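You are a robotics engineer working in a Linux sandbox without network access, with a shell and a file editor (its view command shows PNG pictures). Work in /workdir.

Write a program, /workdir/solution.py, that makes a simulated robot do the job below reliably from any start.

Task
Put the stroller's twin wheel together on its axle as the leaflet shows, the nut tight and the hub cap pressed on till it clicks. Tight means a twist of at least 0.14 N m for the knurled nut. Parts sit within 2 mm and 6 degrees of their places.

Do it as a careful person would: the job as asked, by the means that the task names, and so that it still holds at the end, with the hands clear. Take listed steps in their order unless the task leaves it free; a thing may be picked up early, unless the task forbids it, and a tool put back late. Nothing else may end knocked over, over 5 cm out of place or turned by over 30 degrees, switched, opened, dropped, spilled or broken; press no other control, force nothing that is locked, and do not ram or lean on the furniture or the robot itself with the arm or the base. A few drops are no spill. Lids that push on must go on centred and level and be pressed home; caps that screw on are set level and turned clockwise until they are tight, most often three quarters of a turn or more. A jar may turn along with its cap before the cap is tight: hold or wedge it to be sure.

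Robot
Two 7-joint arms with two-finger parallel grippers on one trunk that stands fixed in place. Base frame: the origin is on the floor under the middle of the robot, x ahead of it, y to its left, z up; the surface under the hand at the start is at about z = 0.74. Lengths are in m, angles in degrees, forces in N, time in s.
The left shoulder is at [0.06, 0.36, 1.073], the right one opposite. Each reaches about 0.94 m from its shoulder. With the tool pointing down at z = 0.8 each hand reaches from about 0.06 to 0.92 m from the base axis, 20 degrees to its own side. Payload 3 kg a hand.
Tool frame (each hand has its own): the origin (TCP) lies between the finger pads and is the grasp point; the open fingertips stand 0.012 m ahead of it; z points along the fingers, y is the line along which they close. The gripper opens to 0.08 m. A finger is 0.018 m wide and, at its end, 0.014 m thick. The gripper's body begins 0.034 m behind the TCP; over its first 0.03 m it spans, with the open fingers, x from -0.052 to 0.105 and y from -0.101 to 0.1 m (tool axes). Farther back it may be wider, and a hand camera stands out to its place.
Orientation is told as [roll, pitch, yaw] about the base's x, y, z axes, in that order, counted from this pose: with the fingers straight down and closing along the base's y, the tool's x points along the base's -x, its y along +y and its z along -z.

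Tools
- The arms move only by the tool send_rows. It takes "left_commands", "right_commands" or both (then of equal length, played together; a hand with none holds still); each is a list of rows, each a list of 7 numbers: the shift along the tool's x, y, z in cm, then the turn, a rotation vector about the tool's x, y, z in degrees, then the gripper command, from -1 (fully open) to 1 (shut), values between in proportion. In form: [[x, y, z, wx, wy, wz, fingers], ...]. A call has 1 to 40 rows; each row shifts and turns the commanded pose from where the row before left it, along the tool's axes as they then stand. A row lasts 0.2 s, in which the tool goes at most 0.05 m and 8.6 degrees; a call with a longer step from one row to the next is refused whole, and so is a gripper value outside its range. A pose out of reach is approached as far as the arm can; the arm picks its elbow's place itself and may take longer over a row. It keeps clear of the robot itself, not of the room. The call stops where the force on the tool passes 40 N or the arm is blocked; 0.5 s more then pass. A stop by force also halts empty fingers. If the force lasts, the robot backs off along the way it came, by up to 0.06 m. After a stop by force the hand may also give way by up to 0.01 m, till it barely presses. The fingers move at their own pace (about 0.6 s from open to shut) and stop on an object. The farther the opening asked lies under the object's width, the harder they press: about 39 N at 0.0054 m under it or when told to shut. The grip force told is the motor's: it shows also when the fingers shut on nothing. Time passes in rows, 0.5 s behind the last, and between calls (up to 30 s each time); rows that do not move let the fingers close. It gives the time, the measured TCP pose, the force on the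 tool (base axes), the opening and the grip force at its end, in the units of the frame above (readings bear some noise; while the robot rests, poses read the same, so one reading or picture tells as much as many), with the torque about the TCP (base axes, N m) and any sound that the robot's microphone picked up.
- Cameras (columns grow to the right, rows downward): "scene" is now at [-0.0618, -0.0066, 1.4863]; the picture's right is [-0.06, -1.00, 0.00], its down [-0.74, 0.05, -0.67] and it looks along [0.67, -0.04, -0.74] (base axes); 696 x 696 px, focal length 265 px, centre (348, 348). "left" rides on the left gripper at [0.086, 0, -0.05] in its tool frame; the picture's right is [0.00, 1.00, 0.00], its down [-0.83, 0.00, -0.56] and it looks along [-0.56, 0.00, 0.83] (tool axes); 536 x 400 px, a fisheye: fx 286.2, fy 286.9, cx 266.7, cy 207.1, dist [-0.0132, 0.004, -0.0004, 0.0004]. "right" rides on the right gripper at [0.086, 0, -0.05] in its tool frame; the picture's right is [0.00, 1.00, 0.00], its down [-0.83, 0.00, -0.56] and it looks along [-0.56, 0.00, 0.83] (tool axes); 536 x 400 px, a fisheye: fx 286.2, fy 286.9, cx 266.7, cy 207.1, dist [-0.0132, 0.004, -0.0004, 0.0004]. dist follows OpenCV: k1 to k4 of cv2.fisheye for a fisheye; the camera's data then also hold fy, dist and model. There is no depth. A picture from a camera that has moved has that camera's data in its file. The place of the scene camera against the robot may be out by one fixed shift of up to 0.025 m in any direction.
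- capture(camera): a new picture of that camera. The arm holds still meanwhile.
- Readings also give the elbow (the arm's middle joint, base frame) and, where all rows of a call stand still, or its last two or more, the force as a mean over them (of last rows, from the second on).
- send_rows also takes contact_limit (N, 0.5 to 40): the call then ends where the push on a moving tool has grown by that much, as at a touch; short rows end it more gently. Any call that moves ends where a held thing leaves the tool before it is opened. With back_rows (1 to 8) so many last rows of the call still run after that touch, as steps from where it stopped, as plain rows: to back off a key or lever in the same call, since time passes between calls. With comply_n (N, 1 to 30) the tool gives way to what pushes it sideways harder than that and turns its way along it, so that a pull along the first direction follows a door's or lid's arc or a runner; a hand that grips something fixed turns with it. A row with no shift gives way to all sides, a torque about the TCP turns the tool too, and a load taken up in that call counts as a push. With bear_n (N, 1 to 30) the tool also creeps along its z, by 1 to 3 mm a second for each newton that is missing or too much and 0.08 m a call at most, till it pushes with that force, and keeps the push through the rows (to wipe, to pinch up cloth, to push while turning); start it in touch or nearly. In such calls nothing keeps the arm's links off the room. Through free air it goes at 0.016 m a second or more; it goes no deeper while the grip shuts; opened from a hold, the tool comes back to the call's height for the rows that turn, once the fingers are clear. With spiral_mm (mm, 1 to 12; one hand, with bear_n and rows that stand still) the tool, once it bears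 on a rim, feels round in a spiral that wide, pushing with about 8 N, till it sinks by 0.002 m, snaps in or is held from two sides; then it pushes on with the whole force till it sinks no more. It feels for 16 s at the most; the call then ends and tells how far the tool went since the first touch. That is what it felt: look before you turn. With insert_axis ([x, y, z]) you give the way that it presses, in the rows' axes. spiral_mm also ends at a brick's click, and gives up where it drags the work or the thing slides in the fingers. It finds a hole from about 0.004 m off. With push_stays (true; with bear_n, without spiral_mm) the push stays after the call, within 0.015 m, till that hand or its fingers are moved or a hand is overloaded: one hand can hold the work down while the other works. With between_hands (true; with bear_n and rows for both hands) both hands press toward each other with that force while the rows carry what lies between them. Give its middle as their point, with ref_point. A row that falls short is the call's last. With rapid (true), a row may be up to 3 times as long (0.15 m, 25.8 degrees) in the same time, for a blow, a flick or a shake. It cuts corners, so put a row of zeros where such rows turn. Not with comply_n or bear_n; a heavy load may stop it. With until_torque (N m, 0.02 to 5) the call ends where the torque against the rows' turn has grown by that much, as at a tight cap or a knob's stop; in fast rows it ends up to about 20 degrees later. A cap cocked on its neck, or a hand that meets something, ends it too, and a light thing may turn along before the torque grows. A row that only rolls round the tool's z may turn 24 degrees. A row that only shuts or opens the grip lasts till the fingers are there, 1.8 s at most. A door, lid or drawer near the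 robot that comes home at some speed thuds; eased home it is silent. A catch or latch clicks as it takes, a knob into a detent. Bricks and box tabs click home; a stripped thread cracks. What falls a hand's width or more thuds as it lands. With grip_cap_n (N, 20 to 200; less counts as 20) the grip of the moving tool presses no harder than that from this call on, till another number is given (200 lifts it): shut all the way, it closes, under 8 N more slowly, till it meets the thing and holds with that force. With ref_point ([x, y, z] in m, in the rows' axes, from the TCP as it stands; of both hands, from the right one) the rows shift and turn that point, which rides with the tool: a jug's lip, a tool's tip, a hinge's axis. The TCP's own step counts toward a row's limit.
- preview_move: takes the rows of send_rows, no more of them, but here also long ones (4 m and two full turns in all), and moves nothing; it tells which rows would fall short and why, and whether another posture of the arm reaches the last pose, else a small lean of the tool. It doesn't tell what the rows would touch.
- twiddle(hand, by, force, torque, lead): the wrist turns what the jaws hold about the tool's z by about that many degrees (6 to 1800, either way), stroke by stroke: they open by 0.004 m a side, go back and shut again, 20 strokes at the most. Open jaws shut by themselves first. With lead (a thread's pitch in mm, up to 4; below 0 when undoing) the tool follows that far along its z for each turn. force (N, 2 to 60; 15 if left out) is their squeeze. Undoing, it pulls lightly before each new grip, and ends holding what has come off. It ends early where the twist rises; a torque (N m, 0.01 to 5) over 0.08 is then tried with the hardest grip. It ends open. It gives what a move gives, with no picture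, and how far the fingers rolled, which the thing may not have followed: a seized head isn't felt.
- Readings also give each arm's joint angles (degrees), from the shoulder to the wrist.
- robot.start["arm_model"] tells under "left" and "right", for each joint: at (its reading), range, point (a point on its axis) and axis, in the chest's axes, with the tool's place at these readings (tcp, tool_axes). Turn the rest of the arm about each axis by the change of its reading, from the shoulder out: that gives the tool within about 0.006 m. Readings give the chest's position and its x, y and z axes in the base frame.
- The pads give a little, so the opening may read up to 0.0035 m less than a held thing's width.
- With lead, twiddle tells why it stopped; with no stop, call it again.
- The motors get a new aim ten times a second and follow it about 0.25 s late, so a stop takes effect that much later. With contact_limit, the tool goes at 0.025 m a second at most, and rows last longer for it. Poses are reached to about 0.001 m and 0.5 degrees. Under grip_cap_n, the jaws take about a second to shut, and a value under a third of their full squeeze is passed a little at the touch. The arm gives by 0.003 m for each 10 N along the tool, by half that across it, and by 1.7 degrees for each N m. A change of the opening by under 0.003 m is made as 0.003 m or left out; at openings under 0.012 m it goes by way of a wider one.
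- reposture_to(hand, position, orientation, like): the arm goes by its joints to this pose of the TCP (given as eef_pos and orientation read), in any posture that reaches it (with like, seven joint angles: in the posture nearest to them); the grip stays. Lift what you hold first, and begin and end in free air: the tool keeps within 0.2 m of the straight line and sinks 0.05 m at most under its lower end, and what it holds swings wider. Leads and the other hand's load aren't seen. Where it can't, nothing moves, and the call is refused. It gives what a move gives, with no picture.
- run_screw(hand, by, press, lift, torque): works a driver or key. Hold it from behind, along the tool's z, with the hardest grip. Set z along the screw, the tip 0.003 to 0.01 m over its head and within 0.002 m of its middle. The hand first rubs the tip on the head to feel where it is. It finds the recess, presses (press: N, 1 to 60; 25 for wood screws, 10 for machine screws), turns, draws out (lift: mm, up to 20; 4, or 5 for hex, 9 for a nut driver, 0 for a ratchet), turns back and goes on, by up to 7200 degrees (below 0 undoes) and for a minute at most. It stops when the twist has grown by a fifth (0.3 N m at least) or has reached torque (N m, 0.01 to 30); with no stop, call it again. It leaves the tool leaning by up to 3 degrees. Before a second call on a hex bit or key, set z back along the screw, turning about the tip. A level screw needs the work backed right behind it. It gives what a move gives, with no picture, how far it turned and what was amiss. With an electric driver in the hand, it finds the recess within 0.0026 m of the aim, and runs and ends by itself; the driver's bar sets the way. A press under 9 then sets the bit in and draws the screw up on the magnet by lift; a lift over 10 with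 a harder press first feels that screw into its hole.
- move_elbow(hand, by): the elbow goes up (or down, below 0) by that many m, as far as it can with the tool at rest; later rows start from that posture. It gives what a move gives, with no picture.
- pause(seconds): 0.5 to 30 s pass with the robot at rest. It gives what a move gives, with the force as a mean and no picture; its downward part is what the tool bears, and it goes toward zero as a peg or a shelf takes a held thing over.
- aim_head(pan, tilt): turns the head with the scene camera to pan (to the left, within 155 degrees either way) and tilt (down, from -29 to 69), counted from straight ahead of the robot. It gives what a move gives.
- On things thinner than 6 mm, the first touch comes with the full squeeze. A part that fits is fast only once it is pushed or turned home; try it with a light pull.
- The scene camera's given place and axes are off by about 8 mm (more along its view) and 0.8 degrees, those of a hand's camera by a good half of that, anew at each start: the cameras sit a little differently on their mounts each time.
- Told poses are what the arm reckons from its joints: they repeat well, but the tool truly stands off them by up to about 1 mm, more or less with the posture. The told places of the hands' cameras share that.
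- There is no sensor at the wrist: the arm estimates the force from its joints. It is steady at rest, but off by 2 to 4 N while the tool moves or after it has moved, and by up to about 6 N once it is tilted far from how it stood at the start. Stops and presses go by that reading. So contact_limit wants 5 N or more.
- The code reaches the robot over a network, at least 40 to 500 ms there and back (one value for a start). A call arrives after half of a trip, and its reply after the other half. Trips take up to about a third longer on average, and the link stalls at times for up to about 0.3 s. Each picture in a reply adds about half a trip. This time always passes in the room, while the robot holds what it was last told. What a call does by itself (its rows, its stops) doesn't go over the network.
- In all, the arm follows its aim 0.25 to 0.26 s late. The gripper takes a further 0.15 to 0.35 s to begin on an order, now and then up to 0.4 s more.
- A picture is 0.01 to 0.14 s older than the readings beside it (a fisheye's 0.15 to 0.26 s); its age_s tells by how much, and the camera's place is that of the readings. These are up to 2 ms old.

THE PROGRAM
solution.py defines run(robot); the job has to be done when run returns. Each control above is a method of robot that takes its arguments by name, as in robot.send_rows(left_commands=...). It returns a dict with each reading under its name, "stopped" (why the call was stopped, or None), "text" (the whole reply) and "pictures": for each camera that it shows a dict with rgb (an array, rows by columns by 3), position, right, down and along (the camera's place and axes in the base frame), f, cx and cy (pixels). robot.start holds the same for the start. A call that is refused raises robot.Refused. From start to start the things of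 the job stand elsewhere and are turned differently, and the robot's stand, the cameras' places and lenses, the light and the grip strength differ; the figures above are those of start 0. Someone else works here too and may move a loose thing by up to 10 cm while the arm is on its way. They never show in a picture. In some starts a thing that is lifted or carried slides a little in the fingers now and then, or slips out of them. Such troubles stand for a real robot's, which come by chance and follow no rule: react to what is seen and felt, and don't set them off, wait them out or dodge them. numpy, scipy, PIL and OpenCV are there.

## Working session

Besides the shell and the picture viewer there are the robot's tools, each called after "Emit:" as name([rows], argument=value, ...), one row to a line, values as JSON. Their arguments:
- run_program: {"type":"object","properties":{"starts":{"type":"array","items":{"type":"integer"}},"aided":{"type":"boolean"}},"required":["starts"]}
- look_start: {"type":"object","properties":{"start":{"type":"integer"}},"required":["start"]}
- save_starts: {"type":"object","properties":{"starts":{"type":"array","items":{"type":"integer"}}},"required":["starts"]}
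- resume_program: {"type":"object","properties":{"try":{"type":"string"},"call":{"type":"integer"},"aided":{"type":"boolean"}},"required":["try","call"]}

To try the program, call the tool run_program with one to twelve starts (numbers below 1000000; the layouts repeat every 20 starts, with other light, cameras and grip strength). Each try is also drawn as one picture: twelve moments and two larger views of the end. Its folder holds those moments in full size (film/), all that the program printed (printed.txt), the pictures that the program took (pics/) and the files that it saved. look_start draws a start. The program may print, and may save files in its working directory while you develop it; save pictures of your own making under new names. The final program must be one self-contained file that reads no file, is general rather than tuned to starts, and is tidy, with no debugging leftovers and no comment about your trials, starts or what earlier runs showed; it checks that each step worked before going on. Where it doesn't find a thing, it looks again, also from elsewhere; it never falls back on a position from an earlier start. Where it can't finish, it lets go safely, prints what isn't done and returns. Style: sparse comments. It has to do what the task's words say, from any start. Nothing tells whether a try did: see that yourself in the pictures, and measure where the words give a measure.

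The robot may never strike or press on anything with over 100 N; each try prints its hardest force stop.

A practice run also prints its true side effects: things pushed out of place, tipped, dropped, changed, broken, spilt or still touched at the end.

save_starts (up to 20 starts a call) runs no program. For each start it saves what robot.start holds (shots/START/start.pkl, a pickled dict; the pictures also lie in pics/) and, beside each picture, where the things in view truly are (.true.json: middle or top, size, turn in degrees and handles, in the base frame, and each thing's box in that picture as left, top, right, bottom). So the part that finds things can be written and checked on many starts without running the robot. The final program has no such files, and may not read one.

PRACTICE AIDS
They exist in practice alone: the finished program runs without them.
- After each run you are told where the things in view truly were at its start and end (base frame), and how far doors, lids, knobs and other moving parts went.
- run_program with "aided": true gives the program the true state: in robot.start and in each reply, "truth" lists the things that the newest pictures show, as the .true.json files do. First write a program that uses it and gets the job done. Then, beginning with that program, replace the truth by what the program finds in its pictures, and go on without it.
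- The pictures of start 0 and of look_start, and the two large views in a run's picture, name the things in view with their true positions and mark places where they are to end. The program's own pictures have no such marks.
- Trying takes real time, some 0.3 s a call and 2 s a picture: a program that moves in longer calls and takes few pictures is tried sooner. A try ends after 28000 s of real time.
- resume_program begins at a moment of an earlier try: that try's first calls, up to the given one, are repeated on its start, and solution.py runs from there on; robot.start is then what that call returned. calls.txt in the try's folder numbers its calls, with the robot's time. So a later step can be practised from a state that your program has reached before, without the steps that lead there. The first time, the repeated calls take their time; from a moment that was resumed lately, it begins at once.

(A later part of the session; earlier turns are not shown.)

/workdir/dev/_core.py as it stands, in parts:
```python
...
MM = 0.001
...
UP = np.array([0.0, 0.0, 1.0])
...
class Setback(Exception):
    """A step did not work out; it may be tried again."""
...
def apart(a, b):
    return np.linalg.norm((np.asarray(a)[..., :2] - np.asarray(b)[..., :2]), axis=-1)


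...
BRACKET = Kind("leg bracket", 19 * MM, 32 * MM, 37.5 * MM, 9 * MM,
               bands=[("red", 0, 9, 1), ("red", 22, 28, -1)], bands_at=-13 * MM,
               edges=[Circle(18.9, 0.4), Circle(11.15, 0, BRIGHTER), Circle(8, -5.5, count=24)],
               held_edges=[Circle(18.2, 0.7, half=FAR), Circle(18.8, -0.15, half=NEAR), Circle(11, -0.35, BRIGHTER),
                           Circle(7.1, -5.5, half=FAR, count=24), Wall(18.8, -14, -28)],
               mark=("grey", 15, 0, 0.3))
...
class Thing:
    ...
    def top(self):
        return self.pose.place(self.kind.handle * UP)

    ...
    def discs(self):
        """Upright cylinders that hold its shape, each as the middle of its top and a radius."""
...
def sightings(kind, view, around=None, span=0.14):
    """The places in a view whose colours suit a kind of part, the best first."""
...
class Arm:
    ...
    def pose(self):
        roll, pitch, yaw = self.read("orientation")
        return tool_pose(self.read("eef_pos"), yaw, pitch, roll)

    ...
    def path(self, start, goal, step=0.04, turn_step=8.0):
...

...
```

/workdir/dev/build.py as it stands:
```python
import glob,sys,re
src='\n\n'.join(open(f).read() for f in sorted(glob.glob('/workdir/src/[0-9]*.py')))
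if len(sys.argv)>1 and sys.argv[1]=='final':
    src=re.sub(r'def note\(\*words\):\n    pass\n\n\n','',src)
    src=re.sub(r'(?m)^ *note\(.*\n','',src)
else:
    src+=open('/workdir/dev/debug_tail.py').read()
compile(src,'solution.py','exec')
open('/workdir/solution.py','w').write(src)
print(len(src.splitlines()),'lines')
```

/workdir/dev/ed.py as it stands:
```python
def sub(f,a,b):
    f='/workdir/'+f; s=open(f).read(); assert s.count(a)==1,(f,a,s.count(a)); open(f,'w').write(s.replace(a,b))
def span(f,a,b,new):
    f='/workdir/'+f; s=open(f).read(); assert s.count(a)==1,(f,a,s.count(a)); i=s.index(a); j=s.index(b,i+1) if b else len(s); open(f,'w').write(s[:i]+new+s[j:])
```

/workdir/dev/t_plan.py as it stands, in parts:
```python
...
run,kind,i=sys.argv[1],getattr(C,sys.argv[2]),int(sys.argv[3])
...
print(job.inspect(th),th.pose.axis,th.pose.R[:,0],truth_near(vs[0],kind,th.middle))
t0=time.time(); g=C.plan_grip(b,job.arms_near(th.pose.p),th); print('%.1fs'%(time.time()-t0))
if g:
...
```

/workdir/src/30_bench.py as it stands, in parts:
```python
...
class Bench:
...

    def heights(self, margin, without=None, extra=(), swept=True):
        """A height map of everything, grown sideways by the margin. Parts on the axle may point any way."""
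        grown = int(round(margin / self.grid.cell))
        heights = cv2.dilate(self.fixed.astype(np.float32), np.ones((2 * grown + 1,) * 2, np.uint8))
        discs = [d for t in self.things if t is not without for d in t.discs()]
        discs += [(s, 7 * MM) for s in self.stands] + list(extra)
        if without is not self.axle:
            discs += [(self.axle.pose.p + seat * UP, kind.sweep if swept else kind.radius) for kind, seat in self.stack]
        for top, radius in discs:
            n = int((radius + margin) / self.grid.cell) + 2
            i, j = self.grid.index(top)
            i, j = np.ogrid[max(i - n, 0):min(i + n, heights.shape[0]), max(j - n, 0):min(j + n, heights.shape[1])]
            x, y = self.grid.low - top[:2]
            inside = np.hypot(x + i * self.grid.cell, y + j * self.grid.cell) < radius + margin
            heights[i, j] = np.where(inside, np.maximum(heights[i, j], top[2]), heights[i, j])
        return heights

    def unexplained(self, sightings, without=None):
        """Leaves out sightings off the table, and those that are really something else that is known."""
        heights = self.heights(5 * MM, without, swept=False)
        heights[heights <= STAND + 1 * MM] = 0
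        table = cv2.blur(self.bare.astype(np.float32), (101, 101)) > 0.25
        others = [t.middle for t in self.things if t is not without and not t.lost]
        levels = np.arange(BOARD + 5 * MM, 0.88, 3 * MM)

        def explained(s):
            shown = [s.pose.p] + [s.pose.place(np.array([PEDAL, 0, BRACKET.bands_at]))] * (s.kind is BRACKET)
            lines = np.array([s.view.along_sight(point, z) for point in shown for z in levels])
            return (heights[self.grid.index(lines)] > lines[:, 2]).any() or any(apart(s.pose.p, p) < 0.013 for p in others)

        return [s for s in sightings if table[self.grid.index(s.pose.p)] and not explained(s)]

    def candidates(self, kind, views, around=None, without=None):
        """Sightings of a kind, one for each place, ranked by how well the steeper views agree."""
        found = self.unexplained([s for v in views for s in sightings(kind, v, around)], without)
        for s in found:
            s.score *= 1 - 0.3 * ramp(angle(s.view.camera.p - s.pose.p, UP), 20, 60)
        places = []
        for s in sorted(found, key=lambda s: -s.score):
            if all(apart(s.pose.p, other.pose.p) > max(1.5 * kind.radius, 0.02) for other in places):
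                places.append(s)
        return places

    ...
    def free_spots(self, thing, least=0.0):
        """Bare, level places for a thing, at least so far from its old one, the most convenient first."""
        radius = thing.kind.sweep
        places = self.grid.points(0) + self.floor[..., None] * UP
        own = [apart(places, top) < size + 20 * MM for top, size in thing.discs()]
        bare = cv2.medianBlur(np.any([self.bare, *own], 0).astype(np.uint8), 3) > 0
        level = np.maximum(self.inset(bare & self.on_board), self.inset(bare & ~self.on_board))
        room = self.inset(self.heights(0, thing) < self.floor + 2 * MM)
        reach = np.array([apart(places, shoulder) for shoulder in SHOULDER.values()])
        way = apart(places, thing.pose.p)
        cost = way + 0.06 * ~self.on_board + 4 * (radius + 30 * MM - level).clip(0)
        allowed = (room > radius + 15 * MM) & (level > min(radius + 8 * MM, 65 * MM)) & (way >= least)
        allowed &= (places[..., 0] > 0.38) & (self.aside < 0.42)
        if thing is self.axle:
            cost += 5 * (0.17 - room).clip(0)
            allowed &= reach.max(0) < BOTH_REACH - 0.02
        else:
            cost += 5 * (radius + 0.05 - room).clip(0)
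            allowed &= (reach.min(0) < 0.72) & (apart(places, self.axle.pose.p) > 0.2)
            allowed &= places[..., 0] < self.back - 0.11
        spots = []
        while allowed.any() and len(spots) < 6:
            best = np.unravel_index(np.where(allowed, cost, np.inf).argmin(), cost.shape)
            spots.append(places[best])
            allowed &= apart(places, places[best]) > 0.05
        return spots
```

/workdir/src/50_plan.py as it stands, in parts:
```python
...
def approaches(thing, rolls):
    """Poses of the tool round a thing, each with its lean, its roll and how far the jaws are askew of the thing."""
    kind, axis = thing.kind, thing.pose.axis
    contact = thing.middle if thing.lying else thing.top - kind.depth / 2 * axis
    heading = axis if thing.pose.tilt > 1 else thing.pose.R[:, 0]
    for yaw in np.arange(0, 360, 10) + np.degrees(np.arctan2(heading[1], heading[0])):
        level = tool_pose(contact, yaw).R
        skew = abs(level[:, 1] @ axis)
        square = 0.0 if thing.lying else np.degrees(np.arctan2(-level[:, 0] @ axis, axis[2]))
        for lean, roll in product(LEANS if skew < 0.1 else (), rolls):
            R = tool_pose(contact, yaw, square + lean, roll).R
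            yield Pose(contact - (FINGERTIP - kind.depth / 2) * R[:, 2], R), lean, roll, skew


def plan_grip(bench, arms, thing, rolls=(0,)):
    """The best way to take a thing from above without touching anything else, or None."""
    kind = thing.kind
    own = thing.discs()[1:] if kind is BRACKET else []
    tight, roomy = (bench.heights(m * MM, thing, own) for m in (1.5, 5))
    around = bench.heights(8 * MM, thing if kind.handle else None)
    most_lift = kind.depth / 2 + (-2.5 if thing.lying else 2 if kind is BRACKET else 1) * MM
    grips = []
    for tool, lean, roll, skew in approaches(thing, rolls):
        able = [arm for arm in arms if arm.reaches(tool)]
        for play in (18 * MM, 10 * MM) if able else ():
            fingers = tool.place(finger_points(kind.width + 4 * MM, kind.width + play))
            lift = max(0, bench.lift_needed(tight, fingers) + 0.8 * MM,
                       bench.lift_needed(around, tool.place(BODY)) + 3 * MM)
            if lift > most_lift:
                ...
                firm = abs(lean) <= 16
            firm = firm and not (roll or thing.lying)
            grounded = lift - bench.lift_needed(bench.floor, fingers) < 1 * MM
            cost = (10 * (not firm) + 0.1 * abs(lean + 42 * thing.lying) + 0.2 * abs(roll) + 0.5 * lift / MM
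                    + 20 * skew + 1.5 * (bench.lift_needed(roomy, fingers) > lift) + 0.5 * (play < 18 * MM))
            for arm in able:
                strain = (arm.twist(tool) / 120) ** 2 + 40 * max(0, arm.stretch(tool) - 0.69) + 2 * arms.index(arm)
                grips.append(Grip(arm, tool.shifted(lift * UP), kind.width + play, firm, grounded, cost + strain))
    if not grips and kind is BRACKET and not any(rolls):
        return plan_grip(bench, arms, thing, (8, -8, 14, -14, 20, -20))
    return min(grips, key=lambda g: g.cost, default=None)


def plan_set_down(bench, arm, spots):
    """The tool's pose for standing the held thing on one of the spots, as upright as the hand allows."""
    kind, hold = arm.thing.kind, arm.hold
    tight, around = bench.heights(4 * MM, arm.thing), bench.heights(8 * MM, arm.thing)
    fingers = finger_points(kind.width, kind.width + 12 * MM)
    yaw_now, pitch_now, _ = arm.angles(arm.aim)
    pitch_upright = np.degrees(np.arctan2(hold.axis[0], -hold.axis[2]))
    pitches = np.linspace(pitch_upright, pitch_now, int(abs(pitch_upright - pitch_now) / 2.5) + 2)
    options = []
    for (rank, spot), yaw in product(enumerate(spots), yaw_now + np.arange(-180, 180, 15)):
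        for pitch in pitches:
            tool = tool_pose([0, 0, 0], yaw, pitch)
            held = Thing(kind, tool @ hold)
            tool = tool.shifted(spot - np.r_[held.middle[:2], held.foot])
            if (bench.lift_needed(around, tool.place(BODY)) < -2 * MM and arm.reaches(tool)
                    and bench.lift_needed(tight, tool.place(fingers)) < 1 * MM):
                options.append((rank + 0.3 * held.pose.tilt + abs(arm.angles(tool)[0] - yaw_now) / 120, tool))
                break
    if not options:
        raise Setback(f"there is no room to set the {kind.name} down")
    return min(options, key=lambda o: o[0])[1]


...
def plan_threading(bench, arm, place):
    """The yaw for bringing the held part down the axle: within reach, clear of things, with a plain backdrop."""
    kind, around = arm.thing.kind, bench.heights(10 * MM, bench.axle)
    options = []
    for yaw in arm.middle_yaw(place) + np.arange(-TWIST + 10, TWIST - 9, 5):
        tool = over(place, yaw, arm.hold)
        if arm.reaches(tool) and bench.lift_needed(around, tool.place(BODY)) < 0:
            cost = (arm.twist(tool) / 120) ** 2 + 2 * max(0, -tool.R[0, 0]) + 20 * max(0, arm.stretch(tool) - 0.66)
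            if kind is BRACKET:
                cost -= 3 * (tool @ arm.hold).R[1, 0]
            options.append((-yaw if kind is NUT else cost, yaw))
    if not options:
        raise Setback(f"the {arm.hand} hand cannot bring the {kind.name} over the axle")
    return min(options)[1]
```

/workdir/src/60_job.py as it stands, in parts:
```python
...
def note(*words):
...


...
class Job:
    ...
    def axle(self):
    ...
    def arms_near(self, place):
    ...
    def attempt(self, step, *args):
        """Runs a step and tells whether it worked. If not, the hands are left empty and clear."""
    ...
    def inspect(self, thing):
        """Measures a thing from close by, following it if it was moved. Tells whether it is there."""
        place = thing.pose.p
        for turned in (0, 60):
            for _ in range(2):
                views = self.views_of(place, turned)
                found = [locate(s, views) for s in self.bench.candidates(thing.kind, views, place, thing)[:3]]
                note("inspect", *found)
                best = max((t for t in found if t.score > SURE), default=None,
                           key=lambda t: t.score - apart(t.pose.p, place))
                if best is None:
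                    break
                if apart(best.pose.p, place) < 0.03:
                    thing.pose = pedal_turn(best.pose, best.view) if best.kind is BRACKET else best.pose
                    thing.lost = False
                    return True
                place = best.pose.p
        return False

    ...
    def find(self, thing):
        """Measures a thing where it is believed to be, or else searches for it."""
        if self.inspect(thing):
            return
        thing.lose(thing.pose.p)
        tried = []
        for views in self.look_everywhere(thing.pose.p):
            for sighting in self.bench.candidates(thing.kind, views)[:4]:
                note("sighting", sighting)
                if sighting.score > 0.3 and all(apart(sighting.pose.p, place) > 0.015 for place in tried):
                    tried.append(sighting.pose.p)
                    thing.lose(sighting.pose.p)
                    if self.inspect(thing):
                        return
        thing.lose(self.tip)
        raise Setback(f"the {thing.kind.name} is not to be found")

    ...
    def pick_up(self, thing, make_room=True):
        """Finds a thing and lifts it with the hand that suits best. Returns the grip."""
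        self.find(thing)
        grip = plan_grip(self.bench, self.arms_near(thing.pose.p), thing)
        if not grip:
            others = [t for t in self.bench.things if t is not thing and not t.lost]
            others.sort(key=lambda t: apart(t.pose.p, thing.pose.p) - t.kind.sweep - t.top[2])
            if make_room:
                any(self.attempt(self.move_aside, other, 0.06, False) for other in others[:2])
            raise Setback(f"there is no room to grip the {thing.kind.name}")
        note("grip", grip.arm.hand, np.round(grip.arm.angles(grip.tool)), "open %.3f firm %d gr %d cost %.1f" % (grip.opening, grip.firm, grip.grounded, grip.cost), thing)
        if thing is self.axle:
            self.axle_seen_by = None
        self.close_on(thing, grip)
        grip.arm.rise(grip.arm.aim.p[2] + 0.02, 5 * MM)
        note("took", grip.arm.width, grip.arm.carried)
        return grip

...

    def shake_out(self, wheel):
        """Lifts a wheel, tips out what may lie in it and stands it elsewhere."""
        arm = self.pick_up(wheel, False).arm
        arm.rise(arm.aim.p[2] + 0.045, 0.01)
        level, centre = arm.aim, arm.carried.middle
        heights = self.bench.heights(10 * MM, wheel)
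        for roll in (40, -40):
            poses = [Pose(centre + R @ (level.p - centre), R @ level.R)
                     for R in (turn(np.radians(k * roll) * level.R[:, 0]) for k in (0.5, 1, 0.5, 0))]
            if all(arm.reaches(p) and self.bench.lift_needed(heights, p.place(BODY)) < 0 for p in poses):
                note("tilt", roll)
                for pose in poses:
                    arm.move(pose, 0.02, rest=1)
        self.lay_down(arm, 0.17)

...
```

```bash
cd /workdir; python3 - <<'E'
import sys; sys.path.insert(0,'dev')
from ed import *
f='src/30_bench.py'
sub(f,'''    def heights(self, margin, without=None, extra=(), swept=True):''','''    def without(self, thing):
        """The bench as it would be with a thing taken off it."""
        bench = copy(self)
        bench.things = [t for t in self.things if t is not thing]
        bench.stack = [] if thing is self.axle else self.stack
        return bench

    def heights(self, margin, extra=(), swept=True):''')
sub(f,'''        discs = [d for t in self.things if t is not without for d in t.discs()]
        discs += [(s, 7 * MM) for s in self.stands] + list(extra)
        if without is not self.axle:
            discs += [(self.axle.pose.p + seat * UP, kind.sweep if swept else kind.radius) for kind, seat in self.stack]
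''','''        discs = [d for t in self.things for d in t.discs()] + [(s, 7 * MM) for s in self.stands] + list(extra)
        discs += [(self.axle.pose.p + seat * UP, kind.sweep if swept else kind.radius) for kind, seat in self.stack]
''')
sub(f,'def unexplained(self, sightings, without=None):','def unexplained(self, sightings):')
sub(f,'self.heights(5 * MM, without, swept=False)','self.heights(5 * MM, swept=False)')
sub(f,'for t in self.things if t is not without and not t.lost]','for t in self.things if not t.lost]')
sub(f,'around=None, without=None):','around=None):')
sub(f,'sightings(kind, v, around)], without)','sightings(kind, v, around)])')
sub(f,'self.heights(0, thing) <','self.without(thing).heights(0) <')
f='src/50_plan.py'
sub(f,'LEANS if skew < 0.1 else ()','LEANS if skew < (0.2 if thing.lying else 0.1) else ()')
sub(f,'def plan_grip(bench, arms, thing, rolls=(0,)):','def plan_grip(bench, arms, thing, cramped=False):')
sub(f,'''    tight, roomy = (bench.heights(m * MM, thing, own) for m in (1.5, 5))
    around = bench.heights(8 * MM, thing if kind.handle else None)
''','''    tight, roomy = (bench.without(thing).heights(margin * MM, own) for margin in (1.5, 5))
    around = (bench.without(thing) if kind.handle else bench).heights((3 if cramped else 8) * MM)
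    rolls = (0, 8, -8, 14, -14, 20, -20) if cramped and kind is BRACKET else (0,)
''')
sub(f,'''    if not grips and kind is BRACKET and not any(rolls):
        return plan_grip(bench, arms, thing, (8, -8, 14, -14, 20, -20))
''','''    if not grips and not cramped:
        return plan_grip(bench, arms, thing, cramped=True)
''')
sub(f,'tight, around = bench.heights(4 * MM, arm.thing), bench.heights(8 * MM, arm.thing)','tight, around = (bench.without(arm.thing).heights(margin * MM) for margin in (4, 8))')
sub(f,'bench.heights(10 * MM, bench.axle)','bench.without(bench.axle).heights(10 * MM)')
f='src/60_job.py'
sub(f,'self.bench.candidates(thing.kind, views, place, thing)[:3]','self.bench.without(thing).candidates(thing.kind, views, place)[:3]')
sub(f,'self.bench.candidates(thing.kind, views)[:4]','self.bench.without(thing).candidates(thing.kind, views)[:4]')
sub(f,'self.bench.heights(10 * MM, wheel)','self.bench.without(wheel).heights(10 * MM)')
sub(f,'''        grip = plan_grip(self.bench, self.arms_near(thing.pose.p), thing)
        if not grip:
            others = [t for t in self.bench.things if t is not thing and not t.lost]
            others.sort(key=lambda t: apart(t.pose.p, thing.pose.p) - t.kind.sweep - t.top[2])
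            if make_room:
                any(self.attempt(self.move_aside, other, 0.06, False) for other in others[:2])
            raise Setback(f"there is no room to grip the {thing.kind.name}")
''','''        grip = plan_grip(self.bench, self.arms_near(thing.pose.p), thing)
        if not grip and make_room:
            self.make_room(thing)
            return self.pick_up(thing, make_room=False)
        if not grip:
            raise Setback(f"there is no room to grip the {thing.kind.name}")
''')
sub(f,'''    def shake_out(self''','''    def make_room(self, thing):
        """Moves the neighbour that is in the way of gripping a thing."""
        def gap(other):
            return apart(other.pose.p, thing.pose.p) - other.kind.sweep

        near = sorted((t for t in self.bench.things if t is not thing and not t.lost and gap(t) < 0.12), key=gap)
        culprits = [t for t in near if plan_grip(self.bench.without(t), self.arms, thing)]
        note("ROOM", *culprits)
        for other in (culprits or near)[:2]:
            if self.attempt(self.move_aside, other, 0.08, False):
                return

    def shake_out(self''')
E
cd dev;  sed -i 's/^t0=time.time(); g=C.plan_grip/if len(sys.argv)>4: b.things=[t for t in b.things if t.kind is not C.BRACKET]\nt0=time.time(); g=C.plan_grip/' t_plan.py; export OMP_NUM_THREADS=1; python3 t_plan.py 015_start3 SPACER 44 2>&1 | tail -5;  python3 t_plan.py 015_start3 SPACER 44 x 2>&1 | tail -5; python3 t_plan.py 015_start7 BRACKET 51 2>&1 | tail -3
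```

```text
spacer sleeve [0.871 0.254 0.751] tilt 0 q0.71 back 0.857 centre [0.708 0.035 0.   ]
inspect spacer sleeve [0.873 0.257 0.747] tilt 90 q0.55
True [-1.     0.023  0.007] [0.012 0.208 0.978] {'name': 'spacer sleeve', 'centre': [0.874, 0.257, 0.746], 'size': [0.014, 0.014, 0.022], 'yaw': -91.0, 'tilt': 90, 'foot_top_z': [0.737, 0.755]}
0.1s
inspect spacer sleeve [0.873 0.257 0.747] tilt 90 q0.55
True [-1.     0.023  0.007] [0.012 0.208 0.978] {'name': 'spacer sleeve', 'centre': [0.874, 0.257, 0.746], 'size': [0.014, 0.014, 0.022], 'yaw': -91.0, 'tilt': 90, 'foot_top_z': [0.737, 0.755]}
0.0s
left [-11.327 -16.      0.   ] [0.872 0.257 0.755] 0.031000000000000003 False True 20.323629048191513 0.6921069942856011
set [-71.327  43.724   0.   ] [0.748 0.248 0.768] spacer sleeve [0.746 0.254 0.763] tilt 30 q0.00 0.3s
0.6s
left [-101.957   -0.      14.   ] [0.827 0.068 0.785] 0.0555 False False 13.059445057849587 0.694287064883312
set [-101.957    0.       0.   ] [0.396 0.028 0.775] leg bracket [0.396 0.028 0.756] tilt 0 q0.00 0.1s
```

```bash
cd /workdir && ls && wc -l src/*.py && python3 dev/build.py && wc -l solution.py
```

```text
dev
pics
runs
shots
solution.py
src
src_old
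start0
  387 src/10_vision.py
  284 src/20_find.py
  175 src/30_bench.py
  201 src/40_arm.py
  111 src/50_plan.py
  551 src/60_job.py
 1709 total
1772 lines
1772 solution.py
```

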